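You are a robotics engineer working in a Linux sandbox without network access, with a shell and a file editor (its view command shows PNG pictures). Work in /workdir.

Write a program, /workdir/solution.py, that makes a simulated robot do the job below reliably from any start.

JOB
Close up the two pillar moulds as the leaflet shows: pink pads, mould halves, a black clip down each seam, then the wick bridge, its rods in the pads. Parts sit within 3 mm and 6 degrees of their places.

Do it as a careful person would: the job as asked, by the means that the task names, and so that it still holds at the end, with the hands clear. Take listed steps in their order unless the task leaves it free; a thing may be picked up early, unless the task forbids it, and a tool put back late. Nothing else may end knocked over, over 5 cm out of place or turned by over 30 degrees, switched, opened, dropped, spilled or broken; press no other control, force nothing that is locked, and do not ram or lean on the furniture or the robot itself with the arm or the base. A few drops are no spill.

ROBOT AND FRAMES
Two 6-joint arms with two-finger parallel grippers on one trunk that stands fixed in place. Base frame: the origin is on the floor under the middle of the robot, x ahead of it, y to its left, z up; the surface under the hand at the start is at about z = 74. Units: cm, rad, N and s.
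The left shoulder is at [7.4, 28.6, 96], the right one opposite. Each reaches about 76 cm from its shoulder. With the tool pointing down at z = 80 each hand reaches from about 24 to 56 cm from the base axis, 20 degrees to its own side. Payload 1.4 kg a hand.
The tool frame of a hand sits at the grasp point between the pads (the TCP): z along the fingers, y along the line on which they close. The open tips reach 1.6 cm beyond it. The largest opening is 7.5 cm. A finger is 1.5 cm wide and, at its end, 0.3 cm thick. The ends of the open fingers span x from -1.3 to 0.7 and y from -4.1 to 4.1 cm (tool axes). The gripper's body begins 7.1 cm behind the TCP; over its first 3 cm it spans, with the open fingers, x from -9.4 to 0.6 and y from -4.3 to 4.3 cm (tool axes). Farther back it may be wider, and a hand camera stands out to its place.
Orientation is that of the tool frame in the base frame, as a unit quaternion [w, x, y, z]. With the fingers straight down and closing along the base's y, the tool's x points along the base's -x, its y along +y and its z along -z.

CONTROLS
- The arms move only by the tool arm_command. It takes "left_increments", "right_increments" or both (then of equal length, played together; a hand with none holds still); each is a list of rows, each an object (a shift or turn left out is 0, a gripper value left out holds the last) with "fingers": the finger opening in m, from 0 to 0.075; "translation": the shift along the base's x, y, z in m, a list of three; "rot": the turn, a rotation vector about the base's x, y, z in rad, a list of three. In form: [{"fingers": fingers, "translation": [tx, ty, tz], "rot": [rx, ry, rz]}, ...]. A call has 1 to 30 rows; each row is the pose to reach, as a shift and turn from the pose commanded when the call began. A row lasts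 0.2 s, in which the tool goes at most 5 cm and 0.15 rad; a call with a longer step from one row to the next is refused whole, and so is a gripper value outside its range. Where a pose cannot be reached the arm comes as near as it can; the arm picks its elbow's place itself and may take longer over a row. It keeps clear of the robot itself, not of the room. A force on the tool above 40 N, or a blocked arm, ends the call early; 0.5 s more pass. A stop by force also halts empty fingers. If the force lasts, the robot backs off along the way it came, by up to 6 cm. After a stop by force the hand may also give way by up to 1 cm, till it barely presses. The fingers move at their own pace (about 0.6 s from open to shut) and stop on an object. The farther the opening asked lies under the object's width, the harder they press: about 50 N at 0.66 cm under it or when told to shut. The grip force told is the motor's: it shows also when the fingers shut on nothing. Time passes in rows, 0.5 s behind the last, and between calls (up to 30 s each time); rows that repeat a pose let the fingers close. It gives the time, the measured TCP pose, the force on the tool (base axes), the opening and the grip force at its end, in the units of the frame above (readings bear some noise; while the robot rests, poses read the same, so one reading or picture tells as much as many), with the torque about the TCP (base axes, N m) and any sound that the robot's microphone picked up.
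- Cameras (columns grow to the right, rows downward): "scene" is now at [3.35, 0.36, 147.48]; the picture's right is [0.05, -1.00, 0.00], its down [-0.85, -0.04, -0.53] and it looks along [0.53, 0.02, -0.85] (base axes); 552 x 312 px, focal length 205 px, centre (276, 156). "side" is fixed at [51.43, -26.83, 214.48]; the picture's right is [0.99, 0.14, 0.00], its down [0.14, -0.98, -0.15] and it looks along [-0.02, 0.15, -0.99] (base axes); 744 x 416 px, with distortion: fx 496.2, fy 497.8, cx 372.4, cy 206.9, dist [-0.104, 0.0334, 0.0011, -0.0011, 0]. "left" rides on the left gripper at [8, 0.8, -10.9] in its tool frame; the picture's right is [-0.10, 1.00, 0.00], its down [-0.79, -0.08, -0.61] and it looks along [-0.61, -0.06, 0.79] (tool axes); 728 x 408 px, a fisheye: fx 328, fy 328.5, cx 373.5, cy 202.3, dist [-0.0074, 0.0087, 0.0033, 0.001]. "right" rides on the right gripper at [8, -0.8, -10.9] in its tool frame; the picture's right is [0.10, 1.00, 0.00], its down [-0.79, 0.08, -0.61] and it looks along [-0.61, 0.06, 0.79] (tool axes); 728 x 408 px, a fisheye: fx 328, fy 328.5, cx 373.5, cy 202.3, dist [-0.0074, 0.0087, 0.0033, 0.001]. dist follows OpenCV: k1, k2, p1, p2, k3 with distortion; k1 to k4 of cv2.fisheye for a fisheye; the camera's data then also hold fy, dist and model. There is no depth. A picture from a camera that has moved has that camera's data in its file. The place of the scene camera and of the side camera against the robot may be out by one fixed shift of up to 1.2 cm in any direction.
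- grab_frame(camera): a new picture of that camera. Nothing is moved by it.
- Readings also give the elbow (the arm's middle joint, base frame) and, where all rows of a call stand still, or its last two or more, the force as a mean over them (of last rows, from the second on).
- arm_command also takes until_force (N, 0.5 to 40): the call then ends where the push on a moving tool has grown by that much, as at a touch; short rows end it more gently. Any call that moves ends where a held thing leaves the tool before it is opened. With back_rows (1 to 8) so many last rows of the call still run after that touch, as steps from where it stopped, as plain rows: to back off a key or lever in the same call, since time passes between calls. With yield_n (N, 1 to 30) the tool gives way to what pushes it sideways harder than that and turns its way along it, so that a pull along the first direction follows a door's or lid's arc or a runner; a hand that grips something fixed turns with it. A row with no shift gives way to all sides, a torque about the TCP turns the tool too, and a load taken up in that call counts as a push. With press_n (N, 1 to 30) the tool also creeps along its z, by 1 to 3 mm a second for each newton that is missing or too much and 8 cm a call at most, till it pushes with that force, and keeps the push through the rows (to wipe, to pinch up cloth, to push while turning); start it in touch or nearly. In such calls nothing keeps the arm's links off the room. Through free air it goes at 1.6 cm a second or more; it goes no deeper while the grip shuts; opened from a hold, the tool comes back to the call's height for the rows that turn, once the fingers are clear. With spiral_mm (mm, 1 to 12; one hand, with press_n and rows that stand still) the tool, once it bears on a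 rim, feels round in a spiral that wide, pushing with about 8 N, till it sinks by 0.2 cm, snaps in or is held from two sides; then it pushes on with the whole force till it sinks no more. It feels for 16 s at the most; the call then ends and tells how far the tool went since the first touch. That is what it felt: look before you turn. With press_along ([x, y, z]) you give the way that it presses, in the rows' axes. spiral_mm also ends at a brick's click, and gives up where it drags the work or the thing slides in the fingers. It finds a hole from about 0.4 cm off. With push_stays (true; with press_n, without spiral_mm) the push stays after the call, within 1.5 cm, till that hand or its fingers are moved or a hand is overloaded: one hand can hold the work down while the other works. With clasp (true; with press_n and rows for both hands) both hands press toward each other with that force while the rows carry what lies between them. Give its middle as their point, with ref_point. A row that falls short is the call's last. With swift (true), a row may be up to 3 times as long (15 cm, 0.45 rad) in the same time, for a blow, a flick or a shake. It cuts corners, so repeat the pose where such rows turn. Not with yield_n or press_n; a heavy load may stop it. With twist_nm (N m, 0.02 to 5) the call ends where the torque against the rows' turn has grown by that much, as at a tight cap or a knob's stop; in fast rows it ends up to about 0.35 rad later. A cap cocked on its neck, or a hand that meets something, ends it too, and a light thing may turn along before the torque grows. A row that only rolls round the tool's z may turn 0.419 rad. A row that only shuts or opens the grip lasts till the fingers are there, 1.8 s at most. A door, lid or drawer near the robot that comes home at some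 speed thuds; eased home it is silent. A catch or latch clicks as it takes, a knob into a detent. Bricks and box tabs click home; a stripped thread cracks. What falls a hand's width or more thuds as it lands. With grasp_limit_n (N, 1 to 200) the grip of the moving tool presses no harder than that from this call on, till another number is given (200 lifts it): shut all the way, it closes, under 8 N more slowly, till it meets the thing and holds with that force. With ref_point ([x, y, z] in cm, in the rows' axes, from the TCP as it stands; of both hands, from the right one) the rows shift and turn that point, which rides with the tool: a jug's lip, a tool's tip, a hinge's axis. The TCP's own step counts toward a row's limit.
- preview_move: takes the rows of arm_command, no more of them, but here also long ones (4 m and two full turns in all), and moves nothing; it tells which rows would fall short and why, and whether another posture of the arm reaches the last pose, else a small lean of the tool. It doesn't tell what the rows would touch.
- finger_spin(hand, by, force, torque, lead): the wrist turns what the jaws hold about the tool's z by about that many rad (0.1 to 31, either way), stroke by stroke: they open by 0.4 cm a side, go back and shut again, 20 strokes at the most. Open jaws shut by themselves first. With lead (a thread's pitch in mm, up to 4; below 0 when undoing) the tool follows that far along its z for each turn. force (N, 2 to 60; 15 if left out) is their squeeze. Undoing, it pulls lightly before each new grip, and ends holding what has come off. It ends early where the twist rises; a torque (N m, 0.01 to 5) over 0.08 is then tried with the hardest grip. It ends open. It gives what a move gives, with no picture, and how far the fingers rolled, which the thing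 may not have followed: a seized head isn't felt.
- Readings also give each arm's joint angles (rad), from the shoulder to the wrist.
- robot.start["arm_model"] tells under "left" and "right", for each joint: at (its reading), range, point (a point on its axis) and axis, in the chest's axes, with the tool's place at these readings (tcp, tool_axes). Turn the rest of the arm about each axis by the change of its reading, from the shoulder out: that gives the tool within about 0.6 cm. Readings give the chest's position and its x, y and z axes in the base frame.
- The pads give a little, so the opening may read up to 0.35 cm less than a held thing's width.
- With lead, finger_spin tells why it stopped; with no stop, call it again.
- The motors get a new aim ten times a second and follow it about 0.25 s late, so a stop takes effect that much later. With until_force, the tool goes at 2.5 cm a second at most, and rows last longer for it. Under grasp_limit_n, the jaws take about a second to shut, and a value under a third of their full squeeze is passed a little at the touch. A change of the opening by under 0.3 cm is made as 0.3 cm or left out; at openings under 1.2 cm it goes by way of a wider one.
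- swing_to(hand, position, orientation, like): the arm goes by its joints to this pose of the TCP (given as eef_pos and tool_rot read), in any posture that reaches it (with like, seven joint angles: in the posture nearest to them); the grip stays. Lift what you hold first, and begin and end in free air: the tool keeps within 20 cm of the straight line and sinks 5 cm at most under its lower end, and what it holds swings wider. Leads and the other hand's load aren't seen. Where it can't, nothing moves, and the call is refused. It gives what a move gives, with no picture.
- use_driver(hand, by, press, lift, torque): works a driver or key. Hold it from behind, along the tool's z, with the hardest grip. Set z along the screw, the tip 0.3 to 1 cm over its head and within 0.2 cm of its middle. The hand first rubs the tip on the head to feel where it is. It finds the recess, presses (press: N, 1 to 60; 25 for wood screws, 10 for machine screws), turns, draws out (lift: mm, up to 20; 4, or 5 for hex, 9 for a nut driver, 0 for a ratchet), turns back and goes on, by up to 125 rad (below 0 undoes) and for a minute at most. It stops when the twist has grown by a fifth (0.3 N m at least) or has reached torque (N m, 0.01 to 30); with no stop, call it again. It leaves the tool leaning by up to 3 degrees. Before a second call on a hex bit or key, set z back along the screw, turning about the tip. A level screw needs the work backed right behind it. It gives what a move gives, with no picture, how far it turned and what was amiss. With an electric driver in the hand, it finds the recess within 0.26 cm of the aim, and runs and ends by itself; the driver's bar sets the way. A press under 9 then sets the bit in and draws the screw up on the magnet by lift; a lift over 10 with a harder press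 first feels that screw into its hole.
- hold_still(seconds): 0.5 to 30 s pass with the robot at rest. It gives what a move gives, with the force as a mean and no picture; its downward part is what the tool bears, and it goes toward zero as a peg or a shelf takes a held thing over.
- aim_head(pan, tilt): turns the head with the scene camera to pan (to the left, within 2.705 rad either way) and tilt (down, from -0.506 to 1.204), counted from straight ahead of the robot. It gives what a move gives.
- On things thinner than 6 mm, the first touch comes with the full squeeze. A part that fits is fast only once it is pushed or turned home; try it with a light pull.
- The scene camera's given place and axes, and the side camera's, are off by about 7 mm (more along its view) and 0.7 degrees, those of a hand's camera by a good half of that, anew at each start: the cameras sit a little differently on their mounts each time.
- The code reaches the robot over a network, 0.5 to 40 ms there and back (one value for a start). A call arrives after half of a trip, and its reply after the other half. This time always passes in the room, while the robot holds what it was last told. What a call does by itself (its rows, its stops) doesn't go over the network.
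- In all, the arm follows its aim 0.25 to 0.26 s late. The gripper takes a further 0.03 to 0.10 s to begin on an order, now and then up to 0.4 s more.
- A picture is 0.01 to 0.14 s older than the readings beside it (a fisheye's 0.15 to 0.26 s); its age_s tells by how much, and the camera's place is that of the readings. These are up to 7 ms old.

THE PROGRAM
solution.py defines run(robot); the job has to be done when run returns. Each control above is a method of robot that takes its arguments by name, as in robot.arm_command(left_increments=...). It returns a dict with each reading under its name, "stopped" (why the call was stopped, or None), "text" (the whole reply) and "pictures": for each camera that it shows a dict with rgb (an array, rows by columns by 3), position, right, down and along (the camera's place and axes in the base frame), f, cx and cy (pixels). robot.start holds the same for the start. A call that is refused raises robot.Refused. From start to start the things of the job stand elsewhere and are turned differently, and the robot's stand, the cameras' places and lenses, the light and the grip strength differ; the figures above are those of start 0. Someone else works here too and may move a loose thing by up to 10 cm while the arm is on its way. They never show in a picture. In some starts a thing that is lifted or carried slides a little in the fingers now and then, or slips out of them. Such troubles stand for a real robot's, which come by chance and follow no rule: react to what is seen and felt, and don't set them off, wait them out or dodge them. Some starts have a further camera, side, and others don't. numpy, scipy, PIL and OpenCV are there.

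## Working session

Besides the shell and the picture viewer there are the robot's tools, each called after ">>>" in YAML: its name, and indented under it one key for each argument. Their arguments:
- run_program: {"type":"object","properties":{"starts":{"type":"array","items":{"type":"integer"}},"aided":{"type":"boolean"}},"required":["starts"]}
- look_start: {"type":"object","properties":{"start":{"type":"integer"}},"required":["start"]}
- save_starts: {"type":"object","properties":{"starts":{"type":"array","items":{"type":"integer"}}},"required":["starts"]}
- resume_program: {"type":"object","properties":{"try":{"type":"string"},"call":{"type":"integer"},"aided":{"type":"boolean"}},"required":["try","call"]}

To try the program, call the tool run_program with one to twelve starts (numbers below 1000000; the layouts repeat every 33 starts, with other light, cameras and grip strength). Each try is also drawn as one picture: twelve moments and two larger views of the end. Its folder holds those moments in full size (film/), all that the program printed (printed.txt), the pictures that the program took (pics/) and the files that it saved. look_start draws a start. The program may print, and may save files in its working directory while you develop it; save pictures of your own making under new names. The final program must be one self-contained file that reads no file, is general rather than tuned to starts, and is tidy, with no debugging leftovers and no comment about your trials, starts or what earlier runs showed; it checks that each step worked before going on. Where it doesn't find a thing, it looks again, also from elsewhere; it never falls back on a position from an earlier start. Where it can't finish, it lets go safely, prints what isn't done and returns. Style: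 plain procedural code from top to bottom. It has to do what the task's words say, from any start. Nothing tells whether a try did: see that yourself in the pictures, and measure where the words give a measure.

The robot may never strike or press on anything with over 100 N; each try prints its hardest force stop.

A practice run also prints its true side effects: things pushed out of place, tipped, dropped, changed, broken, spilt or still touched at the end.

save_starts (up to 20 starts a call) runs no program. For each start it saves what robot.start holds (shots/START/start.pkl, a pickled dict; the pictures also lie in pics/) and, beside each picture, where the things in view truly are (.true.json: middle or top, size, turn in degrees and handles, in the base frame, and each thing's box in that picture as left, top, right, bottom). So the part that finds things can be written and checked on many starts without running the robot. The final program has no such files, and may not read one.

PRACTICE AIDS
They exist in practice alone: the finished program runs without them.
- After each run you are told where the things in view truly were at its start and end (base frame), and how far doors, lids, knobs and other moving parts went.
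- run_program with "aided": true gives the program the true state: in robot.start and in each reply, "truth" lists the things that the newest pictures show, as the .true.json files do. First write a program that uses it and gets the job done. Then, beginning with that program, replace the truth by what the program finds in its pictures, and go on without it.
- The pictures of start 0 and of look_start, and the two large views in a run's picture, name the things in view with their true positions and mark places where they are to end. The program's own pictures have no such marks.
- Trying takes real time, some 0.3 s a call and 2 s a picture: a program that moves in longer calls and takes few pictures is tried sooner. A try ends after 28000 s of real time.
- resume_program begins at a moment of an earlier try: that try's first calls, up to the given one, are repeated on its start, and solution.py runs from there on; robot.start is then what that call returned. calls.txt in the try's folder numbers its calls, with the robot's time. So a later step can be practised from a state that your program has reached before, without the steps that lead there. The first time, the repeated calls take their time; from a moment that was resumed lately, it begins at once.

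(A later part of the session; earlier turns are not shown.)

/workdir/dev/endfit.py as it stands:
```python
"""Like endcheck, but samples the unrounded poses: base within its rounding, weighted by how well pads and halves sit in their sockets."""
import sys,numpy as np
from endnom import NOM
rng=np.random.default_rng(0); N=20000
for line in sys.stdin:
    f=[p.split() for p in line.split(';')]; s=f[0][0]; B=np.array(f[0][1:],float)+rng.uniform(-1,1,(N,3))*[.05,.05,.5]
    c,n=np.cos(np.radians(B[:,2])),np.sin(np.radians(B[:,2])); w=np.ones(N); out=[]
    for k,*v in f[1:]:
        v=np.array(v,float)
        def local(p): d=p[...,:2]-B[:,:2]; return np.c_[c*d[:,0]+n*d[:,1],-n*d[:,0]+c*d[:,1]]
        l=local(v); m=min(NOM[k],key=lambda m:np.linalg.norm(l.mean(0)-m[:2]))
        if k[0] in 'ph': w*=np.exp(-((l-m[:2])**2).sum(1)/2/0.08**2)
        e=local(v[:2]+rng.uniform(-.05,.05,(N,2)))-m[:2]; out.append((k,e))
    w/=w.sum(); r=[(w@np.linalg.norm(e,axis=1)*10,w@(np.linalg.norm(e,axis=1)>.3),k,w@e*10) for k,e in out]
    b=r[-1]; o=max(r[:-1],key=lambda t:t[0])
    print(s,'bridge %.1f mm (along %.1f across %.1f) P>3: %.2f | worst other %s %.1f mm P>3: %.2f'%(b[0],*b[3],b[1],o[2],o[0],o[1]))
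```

>>> run_program:
  starts: [158,159,160,161,162,163,164,165,167,168,169,170]

```text
start 158: the program ran to its end; ended at 631 s after 393 calls; force stops 0; side effects: none; picture: runs/032_start158/film.png
truly, at the start (base frame, cm): pillar mould base middle [34.1, 4.2, 75.2], turned -81.0 degrees; six-sided floor pad middle [37.9, 26.6, 75.2], turned 83.0 degrees; six-sided mould half middle [52.2, -0.1, 78.5], turned 124.0 degrees; six-sided mould half middle [50.6, 20.4, 78.5], turned 45.0 degrees; square floor pad middle [59.8, -11.5, 75.2], turned -65.0 degrees; square mould half middle [39.2, -19.4, 78.5], turned -27.0 degrees; square mould half middle [41.3, -33.4, 78.5], turned 109.0 degrees; seam clip middle [27.3, -31.7, 76.2], turned -159.0 degrees; seam clip middle [49.9, -10.3, 76.2], turned -13.0 degrees; seam clip middle [48.7, -29.0, 76.2], turned -75.0 degrees; seam clip middle [30.2, -40.7, 76.2], turned -105.0 degrees; wick bridge middle [50.2, 38.1, 79.7], turned 31.0 degrees
truly, at the end (base frame, cm): pillar mould base middle [34.1, 4.2, 75.2], turned -81.0 degrees; six-sided floor pad middle [33.0, 10.9, 76.2], turned 99.0 degrees; six-sided mould half middle [31.8, 10.8, 80.1], turned 99.0 degrees; six-sided mould half middle [34.3, 11.1, 80.1], turned -81.0 degrees; square floor pad middle [35.2, -2.6, 76.2], turned 99.0 degrees; square mould half middle [36.8, -2.3, 80.1], turned -81.0 degrees; square mould half middle [33.6, -2.8, 80.1], turned 99.0 degrees; seam clip middle [32.3, 15.8, 82.8], turned 99.0 degrees; seam clip middle [33.8, 6.1, 82.8], turned -81.0 degrees; seam clip middle [34.5, 2.2, 82.8], turned 99.0 degrees; seam clip middle [36.0, -7.3, 82.8], turned -81.0 degrees; wick bridge middle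 [34.1, 4.0, 81.2], turned -81.0 degrees; rod block middle [50.2, 38.0, 76.0], turned 31.0 degrees
six-sided pad: stopped in row 7 (left hand): the held thing left the tool; the commanded pose is now the measured one
six-sided pad: the part slipped out of the fingers
Both moulds are closed up.

start 159: the program ran to its end; ended at 604 s after 403 calls; force stops 0; side effects: none; picture: runs/032_start159/film.png
truly, at the start (base frame, cm): pillar mould base middle [51.4, 4.5, 75.2], turned -144.0 degrees; six-sided floor pad middle [39.1, 48.8, 75.2], turned 26.0 degrees; six-sided mould half middle [52.2, 20.4, 78.5], turned 178.0 degrees; six-sided mould half middle [62.7, 30.4, 78.5], turned -39.0 degrees; square floor pad middle [31.5, -4.1, 75.2], turned 47.0 degrees; square mould half middle [51.0, -43.3, 78.5], turned 144.0 degrees; square mould half middle [32.8, -15.9, 78.5], turned -94.0 degrees; seam clip middle [37.9, -33.0, 76.2], turned -145.0 degrees; seam clip middle [47.8, -18.1, 76.2], turned -105.0 degrees; seam clip middle [31.8, -27.4, 76.2], turned -135.0 degrees; seam clip middle [57.6, -25.7, 76.2], turned 53.0 degrees; wick bridge middle [38.3, 31.6, 79.7], turned -24.0 degrees; rod block middle [38.2, 31.5, 76.0], turned -24.0 degrees
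truly, at the end (base frame, cm): pillar mould base middle [51.4, 4.5, 75.2], turned -144.0 degrees; six-sided floor pad middle [56.9, 8.5, 76.2], turned 36.0 degrees; six-sided mould half middle [57.6, 7.5, 80.1], turned -145.0 degrees; six-sided mould half middle [56.2, 9.5, 80.1], turned 35.0 degrees; square floor pad middle [45.8, 0.5, 76.2], turned -54.0 degrees; square mould half middle [44.9, 1.8, 80.1], turned 36.0 degrees; square mould half middle [46.9, -0.8, 80.1], turned -144.0 degrees; seam clip middle [42.1, -2.3, 82.8], turned -144.0 degrees; seam clip middle [52.9, 5.7, 82.8], turned -145.0 degrees; seam clip middle [60.8, 11.3, 82.8], turned 36.0 degrees; seam clip middle [49.8, 3.3, 82.8], turned 36.0 degrees; wick bridge middle [51.3, 4.4, 81.2], turned -144.0 degrees; rod block middle [38.2, 31.5, 76.0], turned -24.0 degrees
Both moulds are closed up.

start 160: the program ran to its end; ended at 571 s after 372 calls; force stops 0; side effects: none; picture: runs/032_start160/film.png
truly, at the start (base frame, cm): pillar mould base middle [36.3, 4.9, 75.2], turned -78.0 degrees; six-sided floor pad middle [32.8, 31.3, 75.2], turned 17.0 degrees; six-sided mould half middle [48.2, 32.5, 78.5], turned 148.0 degrees; six-sided mould half middle [50.0, 9.3, 78.5], turned 98.0 degrees; square floor pad middle [53.4, -19.7, 75.2], turned -72.0 degrees; square mould half middle [55.3, -2.4, 78.5], turned -173.0 degrees; square mould half middle [58.1, -29.3, 78.5], turned -43.0 degrees; seam clip middle [40.7, -35.8, 76.2], turned 127.0 degrees; seam clip middle [37.9, -15.4, 76.2], turned 1.0 degrees; seam clip middle [34.7, -25.1, 76.2], turned 59.0 degrees; seam clip middle [46.6, -31.4, 76.2], turned 81.0 degrees; wick bridge middle [52.3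, 43.7, 79.7], turned -6.0 degrees; leaflet middle [73.8, 3.9, 87.3], turned -87.0 degrees; rod block middle [52.2, 43.6, 76.0], turned -6.0 degrees
truly, at the end (base frame, cm): pillar mould base middle [36.3, 4.9, 75.2], turned -78.0 degrees; six-sided floor pad middle [34.8, 11.5, 76.2], turned -78.0 degrees; six-sided mould half middle [33.6, 11.3, 80.1], turned 102.0 degrees; six-sided mould half middle [36.1, 11.8, 80.1], turned -78.0 degrees; square floor pad middle [37.7, -1.8, 76.2], turned 12.0 degrees; square mould half middle [39.3, -1.4, 80.1], turned -77.0 degrees; square mould half middle [36.1, -2.1, 80.1], turned 102.0 degrees; seam clip middle [38.8, -6.4, 82.8], turned -78.0 degrees; seam clip middle [35.8, 6.8, 82.8], turned -78.0 degrees; seam clip middle [36.7, 2.9, 82.8], turned 102.0 degrees; seam clip middle [33.9, 16.3, 82.8], turned 102.0 degrees; wick bridge middle [36.2, 4.8, 81.2], turned -78.0 degrees; rod block middle [52.2, 43.6, 76.0], turned -6.0 degrees
square pad: something has been moved
Both moulds are closed up.

start 161: the program ran to its end; ended at 553 s after 362 calls; force stops 0; side effects: none; picture: runs/032_start161/film.png
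truly, at the start (base frame, cm): pillar mould base middle [34.5, 8.4, 75.2], turned 80.0 degrees; six-sided floor pad middle [27.7, 34.9, 75.2], turned -129.0 degrees; six-sided mould half middle [21.1, -2.7, 78.5], turned -112.0 degrees; six-sided mould half middle [53.2, 26.3, 78.5], turned -167.0 degrees; square floor pad middle [42.4, -42.1, 75.2], turned 46.0 degrees; square mould half middle [51.8, -10.7, 78.5], turned 156.0 degrees; square mould half middle [50.5, 7.0, 78.5], turned -102.0 degrees; seam clip middle [41.1, -17.6, 76.2], turned 92.0 degrees; seam clip middle [63.5, -20.3, 76.2], turned 125.0 degrees; seam clip middle [35.5, -32.0, 76.2], turned -163.0 degrees; seam clip middle [34.3, -27.1, 76.2], turned -145.0 degrees; wick bridge middle [46.3, 39.4, 79.7], turned -21.0 degrees; rod block middle [46.2, 39.3, 76.0], turned -21.0 degrees; purple square pillar middle [74.0, -46.0, 77.6], turned -5.0 degrees; leaflet middle [73.8, 7.4, 87.3], turned -91.0 degrees
truly, at the end (base frame, cm): pillar mould base middle [34.5, 8.4, 75.2], turned 80.0 degrees; six-sided floor pad middle [33.3, 1.7, 76.2], turned -160.0 degrees; six-sided mould half middle [32.1, 1.9, 80.1], turned 80.0 degrees; six-sided mould half middle [34.6, 1.5, 80.1], turned -100.0 degrees; square floor pad middle [35.6, 15.0, 76.2], turned 80.0 degrees; square mould half middle [37.2, 14.8, 80.1], turned -100.0 degrees; square mould half middle [34.0, 15.3, 80.1], turned 80.0 degrees; seam clip middle [34.2, 6.4, 82.8], turned 80.0 degrees; seam clip middle [36.5, 19.7, 82.8], turned 80.0 degrees; seam clip middle [32.6, -3.1, 82.8], turned -99.0 degrees; seam clip middle [34.9, 10.3, 82.8], turned -100.0 degrees; wick bridge middle [34.5, 8.3, 81.2], turned -100.0 degrees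; rod block middle [46.2, 39.3, 76.0], turned -21.0 degrees
Both moulds are closed up.

start 162: the program ran to its end; ended at 588 s after 383 calls; force stops 0; side effects: none; picture: runs/032_start162/film.png
truly, at the start (base frame, cm): pillar mould base middle [36.8, -5.2, 75.2], turned 91.0 degrees; six-sided floor pad middle [35.0, 21.2, 75.2], turned -165.0 degrees; six-sided mould half middle [49.1, -5.9, 78.5], turned -141.0 degrees; six-sided mould half middle [50.2, 12.1, 78.5], turned -134.0 degrees; square floor pad middle [24.4, 1.1, 75.2], turned 116.0 degrees; square mould half middle [32.0, -34.5, 78.5], turned 93.0 degrees; square mould half middle [54.7, -21.3, 78.5], turned -85.0 degrees; seam clip middle [22.1, -28.0, 76.2], turned 73.0 degrees; seam clip middle [34.2, -22.3, 76.2], turned 115.0 degrees; seam clip middle [23.3, -12.1, 76.2], turned 166.0 degrees; seam clip middle [41.6, -41.8, 76.2], turned 106.0 degrees; wick bridge middle [47.3, 31.2, 79.7], turned 6.0 degrees; rod block middle [47.3, 31.1, 76.0], turned 6.0 degrees; leaflet middle [74.1, 5.7, 87.3], turned -85.0 degrees; yellow square pillar middle [74.0, -29.0, 77.6], turned -39.0 degrees
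truly, at the end (base frame, cm): pillar mould base middle [36.8, -5.2, 75.2], turned 91.0 degrees; six-sided floor pad middle [36.9, -12.0, 76.2], turned 151.0 degrees; six-sided mould half middle [35.7, -12.0, 80.1], turned 92.0 degrees; six-sided mould half middle [38.2, -12.0, 80.1], turned -88.0 degrees; square floor pad middle [36.6, 1.6, 76.2], turned -179.0 degrees; square mould half middle [38.3, 1.6, 80.1], turned -89.0 degrees; square mould half middle [35.0, 1.6, 80.1], turned 91.0 degrees; seam clip middle [36.6, 6.4, 82.8], turned 91.0 degrees; seam clip middle [36.8, -3.3, 82.8], turned -88.0 degrees; seam clip middle [36.8, -7.3, 82.8], turned 91.0 degrees; seam clip middle [37.2, -16.9, 82.8], turned -88.0 degrees; wick bridge middle [36.8, -5.1, 81.2], turned -89.0 degrees; rod block middle [47.3, 31.1, 76.0], turned 6.0 degrees
wick bridge: it doesn't sit right
Both moulds are closed up.

start 163: the program ran to its end; ended at 697 s after 464 calls; force stops 0; side effects: none; picture: runs/032_start163/film.png
truly, at the start (base frame, cm): pillar mould base middle [48.7, -0.9, 75.2], turned 16.0 degrees; six-sided floor pad middle [37.1, 13.7, 75.2], turned 82.0 degrees; six-sided mould half middle [48.0, 17.5, 78.5], turned 83.0 degrees; six-sided mould half middle [61.2, 17.3, 78.5], turned -69.0 degrees; square floor pad middle [59.1, -34.9, 75.2], turned -175.0 degrees; square mould half middle [49.1, -41.3, 78.5], turned 11.0 degrees; square mould half middle [59.4, -19.0, 78.5], turned 102.0 degrees; seam clip middle [39.5, -22.9, 76.2], turned 18.0 degrees; seam clip middle [36.6, -55.7, 76.2], turned -3.0 degrees; seam clip middle [46.3, -13.2, 76.2], turned 36.0 degrees; seam clip middle [48.5, -53.4, 76.2], turned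 -8.0 degrees; wick bridge middle [52.3, 29.5, 79.7], turned -19.0 degrees; rod block middle [52.2, 29.4, 76.0], turned -19.0 degrees
truly, at the end (base frame, cm): pillar mould base middle [48.7, -0.9, 75.2], turned 16.0 degrees; six-sided floor pad middle [42.1, -2.8, 76.2], turned -164.0 degrees; six-sided mould half middle [41.7, -1.6, 80.1], turned 17.0 degrees; six-sided mould half middle [42.5, -4.0, 80.1], turned -163.0 degrees; square floor pad middle [55.2, 1.1, 76.2], turned -74.0 degrees; square mould half middle [55.7, -0.5, 80.1], turned -164.0 degrees; square mould half middle [54.7, 2.6, 80.1], turned 16.0 degrees; seam clip middle [50.6, -0.3, 82.8], turned -164.0 degrees; seam clip middle [59.9, 2.4, 82.8], turned 16.0 degrees; seam clip middle [46.8, -1.4, 82.8], turned 17.0 degrees; seam clip middle [37.5, -4.2, 82.8], turned -164.0 degrees; wick bridge middle [48.6, -0.8, 81.2], turned 17.0 degrees; rod block middle [52.1, 29.4, 76.0], turned -19.0 degrees
Both moulds are closed up.

start 164: the program ran to its end; ended at 730 s after 455 calls; force stops 0; side effects: none; picture: runs/032_start164/film.png
truly, at the start (base frame, cm): pillar mould base middle [52.2, 7.6, 75.2], turned 94.0 degrees; six-sided floor pad middle [33.6, 6.4, 75.2], turned -77.0 degrees; six-sided mould half middle [34.5, 27.1, 78.5], turned 51.0 degrees; six-sided mould half middle [50.1, 30.8, 78.5], turned 72.0 degrees; square floor pad middle [66.1, 5.2, 75.2], turned 14.0 degrees; square mould half middle [53.9, -30.7, 78.5], turned -30.0 degrees; square mould half middle [61.0, -13.1, 78.5], turned 159.0 degrees; seam clip middle [52.8, -20.8, 76.2], turned -82.0 degrees; seam clip middle [41.5, -18.1, 76.2], turned -45.0 degrees; seam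 clip middle [34.5, -21.8, 76.2], turned 1.0 degrees; seam clip middle [32.9, -13.1, 76.2], turned 141.0 degrees; wick bridge middle [51.5, 40.7, 79.7], turned -2.0 degrees; rod block middle [51.5, 40.6, 76.0], turned -2.0 degrees
truly, at the end (base frame, cm): pillar mould base middle [52.2, 7.6, 75.2], turned 94.0 degrees; six-sided floor pad middle [52.6, 0.8, 76.2], turned -146.0 degrees; six-sided mould half middle [53.9, 0.8, 80.1], turned -86.0 degrees; six-sided mould half middle [51.4, 0.7, 80.1], turned 94.0 degrees; square floor pad middle [51.7, 14.4, 76.2], turned 4.0 degrees; square mould half middle [53.4, 14.5, 80.1], turned -86.0 degrees; square mould half middle [50.1, 14.3, 80.1], turned 94.0 degrees; seam clip middle [53.0, -4.1, 82.8], turned -86.0 degrees; seam clip middle [52.3, 5.5, 82.8], turned 94.0 degrees; seam clip middle [51.3, 19.1, 82.8], turned 98.0 degrees; seam clip middle [52.1, 9.5, 82.8], turned -86.0 degrees; wick bridge middle [52.2, 7.6, 81.2], turned -86.0 degrees; rod block middle [51.3, 40.6, 76.0], turned -2.0 degrees
six-sided pad: stopped in row 5 (left hand): the held thing left the tool; the commanded pose is now the measured one
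six-sided pad: the part slipped out of the fingers
Both moulds are closed up.

start 165: the program ran to its end; ended at 563 s after 363 calls; force stops 0; side effects: none; picture: runs/032_start165/film.png
truly, at the start (base frame, cm): pillar mould base middle [34.8, -3.9, 75.2], turned -94.0 degrees; six-sided floor pad middle [50.8, -1.4, 75.2], turned -18.0 degrees; six-sided mould half middle [51.0, 13.5, 78.5], turned -123.0 degrees; six-sided mould half middle [70.0, 23.0, 78.5], turned -162.0 degrees; square floor pad middle [48.0, -43.8, 75.2], turned -21.0 degrees; square mould half middle [50.9, -11.7, 78.5], turned -39.0 degrees; square mould half middle [51.3, -21.0, 78.5], turned 156.0 degrees; seam clip middle [35.2, -27.4, 76.2], turned 19.0 degrees; seam clip middle [37.1, -31.6, 76.2], turned 72.0 degrees; seam clip middle [53.5, -27.4, 76.2], turned 117.0 degrees; seam clip middle [62.4, -33.7, 76.2], turned 99.0 degrees; wick bridge middle [47.2, 30.7, 79.7], turned -20.0 degrees; rod block middle [47.1, 30.6, 76.0], turned -20.0 degrees
truly, at the end (base frame, cm): pillar mould base middle [34.8, -3.9, 75.2], turned -94.0 degrees; six-sided floor pad middle [35.2, 2.8, 76.2], turned 26.0 degrees; six-sided mould half middle [36.5, 2.7, 80.1], turned -94.0 degrees; six-sided mould half middle [34.0, 2.9, 80.1], turned 86.0 degrees; square floor pad middle [34.3, -10.7, 76.2], turned -94.0 degrees; square mould half middle [36.0, -10.8, 80.1], turned -94.0 degrees; square mould half middle [32.7, -10.6, 80.1], turned 86.0 degrees; seam clip middle [35.6, 7.6, 82.8], turned 86.0 degrees; seam clip middle [34.7, -5.8, 82.8], turned 86.0 degrees; seam clip middle [35.0, -2.0, 82.8], turned -94.0 degrees; seam clip middle [34.1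, -15.4, 82.8], turned -94.0 degrees; wick bridge middle [34.7, -4.0, 81.2], turned -94.0 degrees; rod block middle [47.1, 30.6, 76.0], turned -20.0 degrees
Both moulds are closed up.

start 167: the program ran to its end; ended at 579 s after 373 calls; force stops 0; side effects: none; picture: runs/032_start167/film.png
truly, at the start (base frame, cm): pillar mould base middle [40.4, -0.3, 75.2], turned 22.0 degrees; six-sided floor pad middle [34.2, 18.9, 75.2], turned 99.0 degrees; six-sided mould half middle [49.3, 18.8, 78.5], turned -23.0 degrees; six-sided mould half middle [59.8, 22.3, 78.5], turned -60.0 degrees; square floor pad middle [41.1, -29.1, 75.2], turned -9.0 degrees; square mould half middle [52.1, -16.5, 78.5], turned 5.0 degrees; square mould half middle [40.6, -16.6, 78.5], turned 168.0 degrees; seam clip middle [34.5, -23.3, 76.2], turned 40.0 degrees; seam clip middle [53.3, -28.1, 76.2], turned 85.0 degrees; seam clip middle [48.8, -23.3, 76.2], turned 178.0 degrees; seam clip middle [27.8, -23.4, 76.2], turned -34.0 degrees; wick bridge middle [43.1, 36.3, 79.7], turned 0.0 degrees; rod block middle [43.1, 36.1, 76.0], turned 0.0 degrees
truly, at the end (base frame, cm): pillar mould base middle [40.4, -0.3, 75.2], turned 22.0 degrees; six-sided floor pad middle [34.0, -2.8, 76.2], turned 22.0 degrees; six-sided mould half middle [33.6, -1.6, 80.1], turned 22.0 degrees; six-sided mould half middle [34.5, -3.9, 80.1], turned -158.0 degrees; square floor pad middle [46.7, 2.2, 76.2], turned 112.0 degrees; square mould half middle [47.3, 0.7, 80.1], turned -158.0 degrees; square mould half middle [46.1, 3.8, 80.1], turned 22.0 degrees; seam clip middle [42.3, 0.4, 82.8], turned -157.0 degrees; seam clip middle [51.2, 4.1, 82.8], turned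 22.0 degrees; seam clip middle [29.5, -4.6, 82.8], turned -159.0 degrees; seam clip middle [38.5, -1.0, 82.8], turned 22.0 degrees; wick bridge middle [40.4, -0.4, 81.2], turned -158.0 degrees; rod block middle [43.0, 36.1, 76.0], turned 0.0 degrees
Both moulds are closed up.

start 168: the program ran to its end; ended at 669 s after 435 calls; force stops 0; side effects: none; picture: runs/032_start168/film.png
truly, at the start (base frame, cm): pillar mould base middle [46.4, -20.1, 75.2], turned 88.0 degrees; six-sided floor pad middle [38.9, 11.4, 75.2], turned -44.0 degrees; six-sided mould half middle [46.7, 11.4, 78.5], turned -92.0 degrees; six-sided mould half middle [50.5, 31.9, 78.5], turned -163.0 degrees; square floor pad middle [28.7, -24.1, 75.2], turned -49.0 degrees; square mould half middle [63.7, -53.9, 78.5], turned 105.0 degrees; square mould half middle [61.8, -41.0, 78.5], turned -153.0 degrees; seam clip middle [36.7, -12.9, 76.2], turned 108.0 degrees; seam clip middle [47.8, -39.5, 76.2], turned 143.0 degrees; seam clip middle [37.3, -42.0, 76.2], turned 75.0 degrees; seam clip middle [38.9, -49.7, 76.2], turned -104.0 degrees; wick bridge middle [46.3, 24.5, 79.7], turned 0.0 degrees; rod block middle [46.3, 24.4, 76.0], turned 0.0 degrees
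truly, at the end (base frame, cm): pillar mould base middle [46.4, -20.1, 75.2], turned 88.0 degrees; six-sided floor pad middle [46.1, -26.9, 76.2], turned 148.0 degrees; six-sided mould half middle [44.9, -26.9, 80.1], turned 88.0 degrees; six-sided mould half middle [47.3, -27.0, 80.1], turned -92.0 degrees; square floor pad middle [46.6, -13.3, 76.2], turned -2.0 degrees; square mould half middle [48.3, -13.4, 80.1], turned -92.0 degrees; square mould half middle [45.0, -13.3, 80.1], turned 88.0 degrees; seam clip middle [46.3, -22.2, 82.8], turned 88.0 degrees; seam clip middle [46.5, -18.2, 82.8], turned -92.0 degrees; seam clip middle [46.9, -8.6, 82.8], turned 88.0 degrees; seam clip middle [45.9, -31.7, 82.8], turned -92.0 degrees; wick bridge middle [46.3, -20.0, 81.2], turned -92.0 degrees; rod block middle [46.2, 24.4, 76.0], turned 0.0 degrees
Both moulds are closed up.

start 169: the program ran to its end; ended at 752 s after 493 calls; force stops 0; side effects: none; picture: runs/032_start169/film.png
truly, at the start (base frame, cm): pillar mould base middle [55.2, 11.9, 75.2], turned 49.0 degrees; six-sided floor pad middle [36.1, 23.4, 75.2], turned -137.0 degrees; six-sided mould half middle [62.2, 32.4, 78.5], turned -122.0 degrees; six-sided mould half middle [37.3, 33.4, 78.5], turned -62.0 degrees; square floor pad middle [36.1, 7.0, 75.2], turned -25.0 degrees; square mould half middle [37.2, -23.8, 78.5], turned -84.0 degrees; square mould half middle [58.0, -12.2, 78.5], turned -156.0 degrees; seam clip middle [68.8, -9.3, 76.2], turned -116.0 degrees; seam clip middle [72.7, -18.4, 76.2], turned -34.0 degrees; seam clip middle [50.2, -8.5, 76.2], turned 35.0 degrees; seam clip middle [42.9, -10.9, 76.2], turned 166.0 degrees; wick bridge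 middle [43.8, 47.5, 79.7], turned -14.0 degrees; rod block middle [43.8, 47.4, 76.0], turned -14.0 degrees
truly, at the end (base frame, cm): pillar mould base middle [55.2, 11.9, 75.2], turned 49.0 degrees; six-sided floor pad middle [50.8, 6.8, 76.2], turned 169.0 degrees; six-sided mould half middle [49.8, 7.5, 80.1], turned 49.0 degrees; six-sided mould half middle [51.8, 5.9, 80.1], turned -131.0 degrees; square floor pad middle [59.7, 17.0, 76.2], turned 49.0 degrees; square mould half middle [61.0, 15.9, 80.1], turned -131.0 degrees; square mould half middle [58.4, 18.1, 80.1], turned 49.0 degrees; seam clip middle [56.5, 13.3, 82.8], turned -130.0 degrees; seam clip middle [62.9, 20.6, 82.8], turned 49.0 degrees; seam clip middle [54.0, 10.3, 82.8], turned 49.0 degrees; seam clip middle [47.7, 3.1, 82.8], turned -131.0 degrees; wick bridge middle [55.3, 12.0, 81.3], turned 49.0 degrees; rod block middle [43.7, 47.3, 76.0], turned -14.0 degrees
Both moulds are closed up.

start 170: the program ran to its end; ended at 587 s after 367 calls; force stops 0; side effects: none; picture: runs/032_start170/film.png
truly, at the start (base frame, cm): pillar mould base middle [37.3, 1.4, 75.2], turned 72.0 degrees; six-sided floor pad middle [23.0, 7.7, 75.2], turned -34.0 degrees; six-sided mould half middle [38.3, 23.3, 78.5], turned -115.0 degrees; six-sided mould half middle [53.8, 20.0, 78.5], turned -41.0 degrees; square floor pad middle [22.5, -7.1, 75.2], turned 124.0 degrees; square mould half middle [50.3, -39.8, 78.5], turned -102.0 degrees; square mould half middle [53.7, -10.0, 78.5], turned -55.0 degrees; seam clip middle [50.5, -28.6, 76.2], turned 55.0 degrees; seam clip middle [22.0, -28.4, 76.2], turned -45.0 degrees; seam clip middle [53.2, -23.5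, 76.2], turned -140.0 degrees; seam clip middle [37.2, -45.7, 76.2], turned 3.0 degrees; wick bridge middle [42.6, 36.8, 79.7], turned 0.0 degrees; rod block middle [42.6, 36.7, 76.0], turned 0.0 degrees; leaflet middle [71.0, -2.6, 87.3], turned -91.0 degrees
truly, at the end (base frame, cm): pillar mould base middle [37.3, 1.4, 75.2], turned 72.0 degrees; six-sided floor pad middle [35.1, -5.1, 76.2], turned -108.0 degrees; six-sided mould half middle [34.0, -4.7, 80.1], turned 72.0 degrees; six-sided mould half middle [36.4, -5.5, 80.1], turned -108.0 degrees; square floor pad middle [39.4, 7.8, 76.2], turned 72.0 degrees; square mould half middle [40.9, 7.3, 80.1], turned -108.0 degrees; square mould half middle [37.8, 8.4, 80.1], turned 72.0 degrees; seam clip middle [36.7, -0.6, 82.8], turned 72.0 degrees; seam clip middle [33.7, -9.7, 82.8], turned -108.0 degrees; seam clip middle [37.9, 3.3, 82.8], turned -108.0 degrees; seam clip middle [40.9, 12.4, 82.8], turned 72.0 degrees; wick bridge middle [37.3, 1.2, 81.3], turned -108.0 degrees; rod block middle [42.6, 36.7, 76.0], turned 0.0 degrees
six-sided pad: stopped in row 5 (right hand): the held thing left the tool; the commanded pose is now the measured one
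six-sided pad: the part slipped out of the fingers
square pad: something has been moved
Both moulds are closed up.
```

```bash
cd /workdir/dev; head -2 end029.txt; cat endcheck.py; cat > end032.txt <<'E'
158 34.1 4.2 -81;p6 33.0 10.9 76.2 99;h6 31.8 10.8 80.1 99;h6 34.3 11.1 80.1 -81;p4 35.2 -2.6 76.2 99;h4 36.8 -2.3 80.1 -81;h4 33.6 -2.8 80.1 99;c 32.3 15.8 82.8 99;c 33.8 6.1 82.8 -81;c 34.5 2.2 82.8 99;c 36.0 -7.3 82.8 -81;b 34.1 4.0 81.2 -81
159 51.4 4.5 -144;p6 56.9 8.5 76.2 36;h6 57.6 7.5 80.1 -145;h6 56.2 9.5 80.1 35;p4 45.8 0.5 76.2 -54;h4 44.9 1.8 80.1 36;h4 46.9 -0.8 80.1 -144;c 42.1 -2.3 82.8 -144;c 52.9 5.7 82.8 -145;c 60.8 11.3 82.8 36;c 49.8 3.3 82.8 36;b 51.3 4.4 81.2 -144
160 36.3 4.9 -78;p6 34.8 11.5 76.2 -78;h6 33.6 11.3 80.1 102;h6 36.1 11.8 80.1 -78;p4 37.7 -1.8 76.2 12;h4 39.3 -1.4 80.1 -77;h4 36.1 -2.1 80.1 102;c 38.8 -6.4 82.8 -78;c 35.8 6.8 82.8 -78;c 36.7 2.9 82.8 102;c 33.9 16.3 82.8 102;b 36.2 4.8 81.2 -78
161 34.5 8.4 80;p6 33.3 1.7 76.2 -160;h6 32.1 1.9 80.1 80;h6 34.6 1.5 80.1 -100;p4 35.6 15.0 76.2 80;h4 37.2 14.8 80.1 -100;h4 34.0 15.3 80.1 80;c 34.2 6.4 82.8 80;c 36.5 19.7 82.8 80;c 32.6 -3.1 82.8 -99;c 34.9 10.3 82.8 -100;b 34.5 8.3 81.2 -100
162 36.8 -5.2 91;p6 36.9 -12.0 76.2 151;h6 35.7 -12.0 80.1 92;h6 38.2 -12.0 80.1 -88;p4 36.6 1.6 76.2 -179;h4 38.3 1.6 80.1 -89;h4 35.0 1.6 80.1 91;c 36.6 6.4 82.8 91;c 36.8 -3.3 82.8 -88;c 36.8 -7.3 82.8 91;c 37.2 -16.9 82.8 -88;b 36.8 -5.1 81.2 -89
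163 48.7 -0.9 16;p6 42.1 -2.8 76.2 -164;h6 41.7 -1.6 80.1 17;h6 42.5 -4.0 80.1 -163;p4 55.2 1.1 76.2 -74;h4 55.7 -0.5 80.1 -164;h4 54.7 2.6 80.1 16;c 50.6 -0.3 82.8 -164;c 59.9 2.4 82.8 16;c 46.8 -1.4 82.8 17;c 37.5 -4.2 82.8 -164;b 48.6 -0.8 81.2 17
164 52.2 7.6 94;p6 52.6 0.8 76.2 -146;h6 53.9 0.8 80.1 -86;h6 51.4 0.7 80.1 94;p4 51.7 14.4 76.2 4;h4 53.4 14.5 80.1 -86;h4 50.1 14.3 80.1 94;c 53.0 -4.1 82.8 -86;c 52.3 5.5 82.8 94;c 51.3 19.1 82.8 98;c 52.1 9.5 82.8 -86;b 52.2 7.6 81.2 -86
165 34.8 -3.9 -94;p6 35.2 2.8 76.2 26;h6 36.5 2.7 80.1 -94;h6 34.0 2.9 80.1 86;p4 34.3 -10.7 76.2 -94;h4 36.0 -10.8 80.1 -94;h4 32.7 -10.6 80.1 86;c 35.6 7.6 82.8 86;c 34.7 -5.8 82.8 86;c 35.0 -2.0 82.8 -94;c 34.1 -15.4 82.8 -94;b 34.7 -4.0 81.2 -94
167 40.4 -0.3 22;p6 34.0 -2.8 76.2 22;h6 33.6 -1.6 80.1 22;h6 34.5 -3.9 80.1 -158;p4 46.7 2.2 76.2 112;h4 47.3 0.7 80.1 -158;h4 46.1 3.8 80.1 22;c 42.3 0.4 82.8 -157;c 51.2 4.1 82.8 22;c 29.5 -4.6 82.8 -159;c 38.5 -1.0 82.8 22;b 40.4 -0.4 81.2 -158
168 46.4 -20.1 88;p6 46.1 -26.9 76.2 148;h6 44.9 -26.9 80.1 88;h6 47.3 -27.0 80.1 -92;p4 46.6 -13.3 76.2 -2;h4 48.3 -13.4 80.1 -92;h4 45.0 -13.3 80.1 88;c 46.3 -22.2 82.8 88;c 46.5 -18.2 82.8 -92;c 46.9 -8.6 82.8 88;c 45.9 -31.7 82.8 -92;b 46.3 -20.0 81.2 -92
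169 55.2 11.9 49;p6 50.8 6.8 76.2 169;h6 49.8 7.5 80.1 49;h6 51.8 5.9 80.1 -131;p4 59.7 17.0 76.2 49;h4 61.0 15.9 80.1 -131;h4 58.4 18.1 80.1 49;c 56.5 13.3 82.8 -130;c 62.9 20.6 82.8 49;c 54.0 10.3 82.8 49;c 47.7 3.1 82.8 -131;b 55.3 12.0 81.3 49
170 37.3 1.4 72;p6 35.1 -5.1 76.2 -108;h6 34.0 -4.7 80.1 72;h6 36.4 -5.5 80.1 -108;p4 39.4 7.8 76.2 72;h4 40.9 7.3 80.1 -108;h4 37.8 8.4 80.1 72;c 36.7 -0.6 82.8 72;c 33.7 -9.7 82.8 -108;c 37.9 3.3 82.8 -108;c 40.9 12.4 82.8 72;b 37.3 1.2 81.3 -108
E
python endcheck.py < end032.txt; echo; python endfit.py < end032.txt
```

```text
166 54.4 -20.5 -135;p6 59.2 -15.7 76.2 44;h6 58.4 -14.8 80.1 44;h6 60.1 -16.6 80.1 -136;p4 49.6 -25.4 76.2 -45;h4 48.5 -24.2 80.1 45;h4 50.8 -26.5 80.1 -135;c 46.3 -28.7 82.8 -135;c 53.1 -21.9 82.8 45;c 62.7 -12.2 82.8 45;c 55.8 -19.0 82.8 -135;b 54.5 -20.5 81.2 -135
199 54.4 -20.5 -135;p6 59.3 -15.7 76.2 45;h6 60.2 -16.6 80.1 -136;h6 58.4 -14.8 80.1 44;p4 49.6 -25.4 76.2 -45;h4 48.5 -24.2 80.1 45;h4 50.8 -26.5 80.1 -135;c 46.3 -28.7 82.8 -135;c 53.1 -21.9 82.8 45;c 62.7 -12.4 82.8 45;c 55.8 -19.2 82.8 -136;b 54.4 -20.5 81.2 -136
"""stdin: one line a try: start  base(x y yaw) then kind x y z yaw ..."""
import sys,numpy as np
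NOM={'p6':[(-6.8,0,76.25,0,60)],'p4':[(6.8,0,76.25,0,90)],'h6':[(-6.8,1.25,80.1,0,360),(-6.8,-1.25,80.1,180,360)],'h4':[(6.8,1.62,80.1,0,360),(6.8,-1.62,80.1,180,360)],
'c':[(-11.6,0,82.8,180,360),(-2,0,82.8,0,360),(2,0,82.8,180,360),(11.6,0,82.8,0,360)],'b':[(0,0,81.2,0,180)]}
for line in sys.stdin:
    f=[p.split() for p in line.split(';')]; s=f[0][0]; bx,by,a=map(float,f[0][1:]); c,n=np.cos(np.radians(a)),np.sin(np.radians(a)); out=[]
    for k,*v in f[1:]:
        x,y,z,w=map(float,v); l=np.array([c*(x-bx)+n*(y-by),-n*(x-bx)+c*(y-by),z])
        m=min(NOM[k],key=lambda m:np.linalg.norm(l-m[:3])); out.append((10*np.linalg.norm(l-m[:3]),abs((w-a-m[3]+m[4]/2)%m[4]-m[4]/2),k))
    print(s,len(out),'parts; worst %.1f mm (%s), worst %.0f deg'%(max(out)[0],max(out)[2],max(o[1] for o in out)))
158 11 parts; worst 2.0 mm (b), worst 0 deg
159 11 parts; worst 1.4 mm (b), worst 1 deg
160 11 parts; worst 1.4 mm (b), worst 1 deg
161 11 parts; worst 1.4 mm (c), worst 1 deg
162 11 parts; worst 2.2 mm (c), worst 1 deg
163 11 parts; worst 1.4 mm (b), worst 1 deg
164 11 parts; worst 1.3 mm (c), worst 4 deg
165 11 parts; worst 1.4 mm (b), worst 0 deg
167 11 parts; worst 1.5 mm (c), worst 1 deg
168 11 parts; worst 1.4 mm (b), worst 0 deg
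169 11 parts; worst 1.7 mm (b), worst 1 deg
170 11 parts; worst 2.2 mm (b), worst 0 deg

158 bridge 1.9 mm (along 1.9 across -0.4) P>3: 0.00 | worst other c 1.7 mm P>3: 0.00
159 bridge 1.4 mm (along 1.3 across 0.3) P>3: 0.00 | worst other c 1.2 mm P>3: 0.00
160 bridge 1.3 mm (along 0.7 across -1.0) P>3: 0.00 | worst other c 1.1 mm P>3: 0.00
161 bridge 0.9 mm (along -0.8 across -0.3) P>3: 0.00 | worst other c 1.3 mm P>3: 0.00
162 bridge 1.1 mm (along 1.0 across -0.1) P>3: 0.00 | worst other c 2.1 mm P>3: 0.05
163 bridge 1.2 mm (along -0.5 across 1.0) P>3: 0.00 | worst other h6 1.1 mm P>3: 0.00
164 bridge 0.5 mm (along 0.1 across -0.1) P>3: 0.00 | worst other c 1.4 mm P>3: 0.00
165 bridge 1.2 mm (along 0.8 across -0.9) P>3: 0.00 | worst other c 1.4 mm P>3: 0.00
167 bridge 1.2 mm (along -0.3 across -1.2) P>3: 0.00 | worst other c 1.2 mm P>3: 0.00
168 bridge 1.5 mm (along 1.1 across 0.9) P>3: 0.00 | worst other c 1.2 mm P>3: 0.00
169 bridge 1.4 mm (along 1.4 across 0.2) P>3: 0.00 | worst other h4 1.2 mm P>3: 0.00
170 bridge 1.9 mm (along -1.7 across -0.7) P>3: 0.00 | worst other c 1.0 mm P>3: 0.00
```

View /workdir/runs/032_start164/film.png

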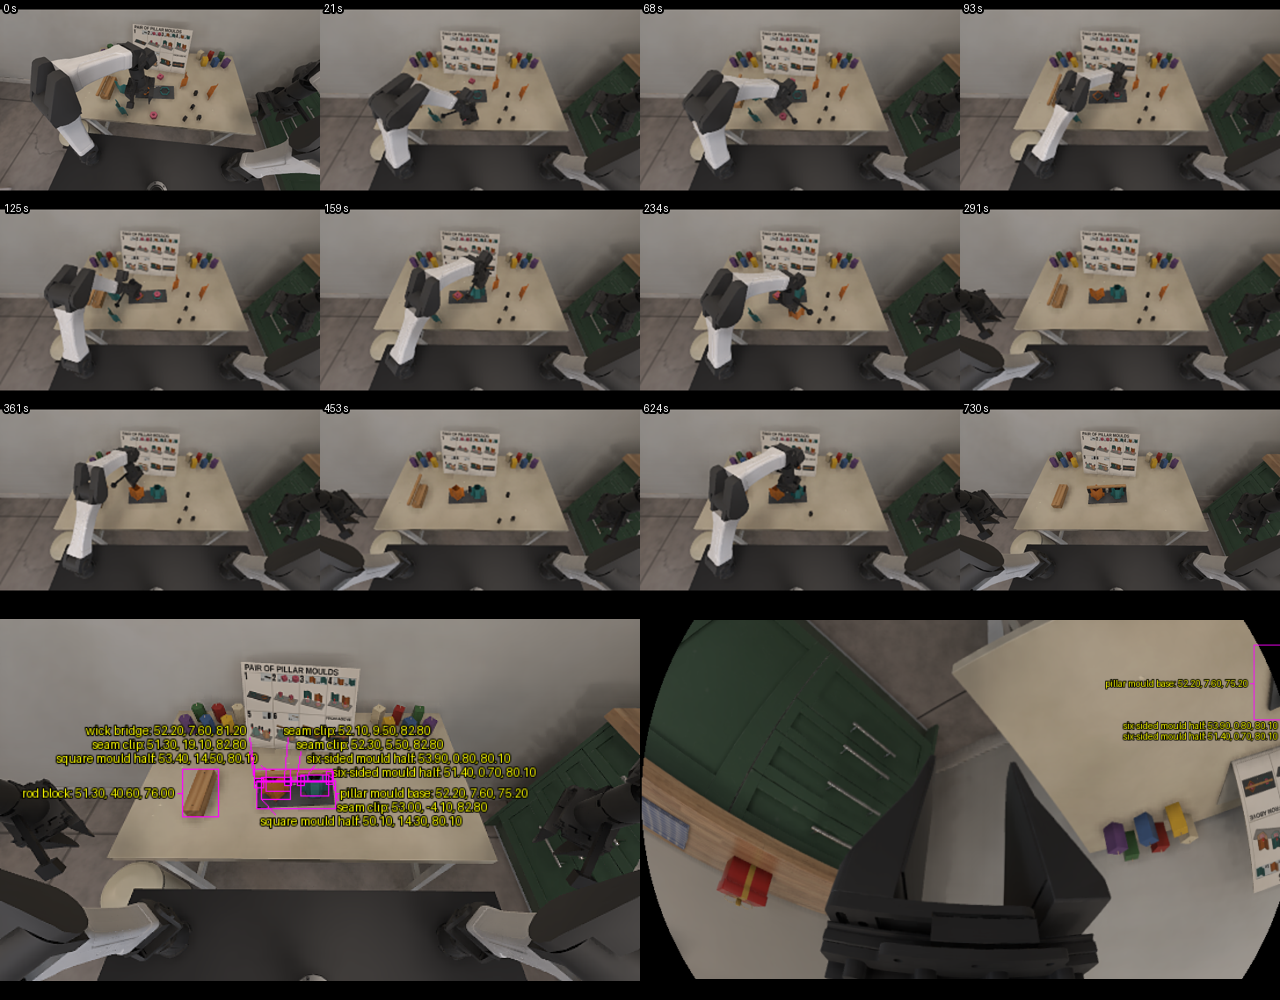

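```bash
cd /workdir; cmp solution.py dev/final_v11.py && echo same; python - <<'E'
import ast,re
s=open('solution.py').read(); t=ast.parse(s)
names=[n.name for n in t.body if isinstance(n,ast.FunctionDef)]+[x.id for n in t.body if isinstance(n,ast.Assign) for tg in n.targets for x in ast.walk(tg) if isinstance(x,ast.Name)]
print('unused:',[n for n in names if len(re.findall(r'\b'+n+r'\b',s))<2])
print('dups:',{n for n in names if names.count(n)>1})
print('longest line',max(map(len,s.split('\n'))))
E
grep -niE "trial|start [0-9]|earlier run|debug|todo|hack|practice" solution.py; grep -n "print(" solution.py; head -16 solution.py; tail -75 solution.py
```

```text
same
unused: ['run']
dups: set()
longest line 133
2191:        print(f"{label}: {trouble}")
2204:    print("Not done: " + ", ".join(open_seats()) if open_seats() else "Both moulds are closed up.")
"""Close up the two pillar moulds: pads, rear halves, front halves, seam clips, wick bridge.

Every part has a shape model. The edges of these models are fitted to each picture, and one
Kalman filter keeps the poses of all parts together with the error of each hand's readings.
A part is gripped so that the arm can both pick it up and seat it, and is steered into its
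seat by the hand's camera. Units are cm and rad; a pose is a 4 x 4 matrix.
"""
import functools

import cv2
import numpy as np
from scipy.linalg import block_diag
from scipy.ndimage import gaussian_filter
from scipy.optimize import minimize
from scipy.spatial.transform import Rotation

    """Mark and number these parts, each only once, for a detour to a spare place. Tells whether any was marked."""
    parts = [part for part in parts if not part["set aside"]]
    for part in parts:
        part.update({"set aside": 1 + max(body["set aside"] for body in WORLD["bodies"]), "detour": True})
    return bool(parts)


def back_out(thing):
    """Count a dead end with this part, and find the part afresh from close by."""
    WORLD["dead ends"] += 1
    thing["detour"] = False
    if thing["state"] == "loose":
        forget(thing)
        peer_at(middle_of(thing))


def work_on(name):
    """Take the next step towards filling this seat."""
    for hand in SIDE:
        check_hold(hand)
    if len(things("lost")) > WORLD["missing"]:
        survey()
        if any(thing["fell"] for thing in things("lost")):
            for thing in things("lost"):
                look_for(thing)
    WORLD["missing"] = len(things("lost"))
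    base = find("base")[0]
    if name == "rear six-sided half":
        set_aside(walled_in())
    thing = things("held")[0] if things("held") else choose_part(name)
    own = next(other for other in open_seats() if thing["kind"].endswith(SEATS[other][0]))
    if thing["state"] == "loose" and settle(thing, own):
        return
    thing["detour"] |= own != name
    seats = alike_seats(*SEATS[own])
    plan = plan_move(thing, [place(base) @ seat for seat in seats])
    if plan is None:
        back_out(thing)
        raise Setback("no grip reaches it")
    hand, grip, number, spare = plan
    goal = place(base) @ seats[number] if spare is None else spare
    if held_by(hand) is not thing:
        if thing["offered"] or not set_aside(in_the_way(thing, grip, [place(thing), goal], ELBOW_ROOM)):
            pick_up(hand, thing, grip)
    elif spare is None and set_aside(in_the_way(thing, grip, [goal], 0)):
        thing["detour"] = True
    elif spare is None:
        seat_part(hand, name, seats[number])
    elif underside(thing["kind"], spare) < TABLE + 1:
        put_down(hand, spare)
    elif own == name:
        hold_out(hand, spare)
    else:
        put_down(hand, easiest_place(hand, np.array(alike_seats("bridge", in_block())), 0))


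def attempt(label, step, *arguments):
    """Carry out a step, and report it if it does not work."""
    try:
        step(*arguments)
    except (Setback, ValueError, WORLD["robot"].Refused) as trouble:
        print(f"{label}: {trouble}")


def run(robot):
    set_up(robot)
    steps_left = dict.fromkeys(SEATS, 30)
    while open_seats() and steps_left[open_seats()[0]] and WORLD["dead ends"] < 6:
        name = open_seats()[0]
        steps_left[name] -= 1
        attempt(name, work_on, name)
    for hand in SIDE:
        attempt("letting go", lay_down, hand)
        attempt("clearing the hands", park, hand)
    print("Not done: " + ", ".join(open_seats()) if open_seats() else "Both moulds are closed up.")
```

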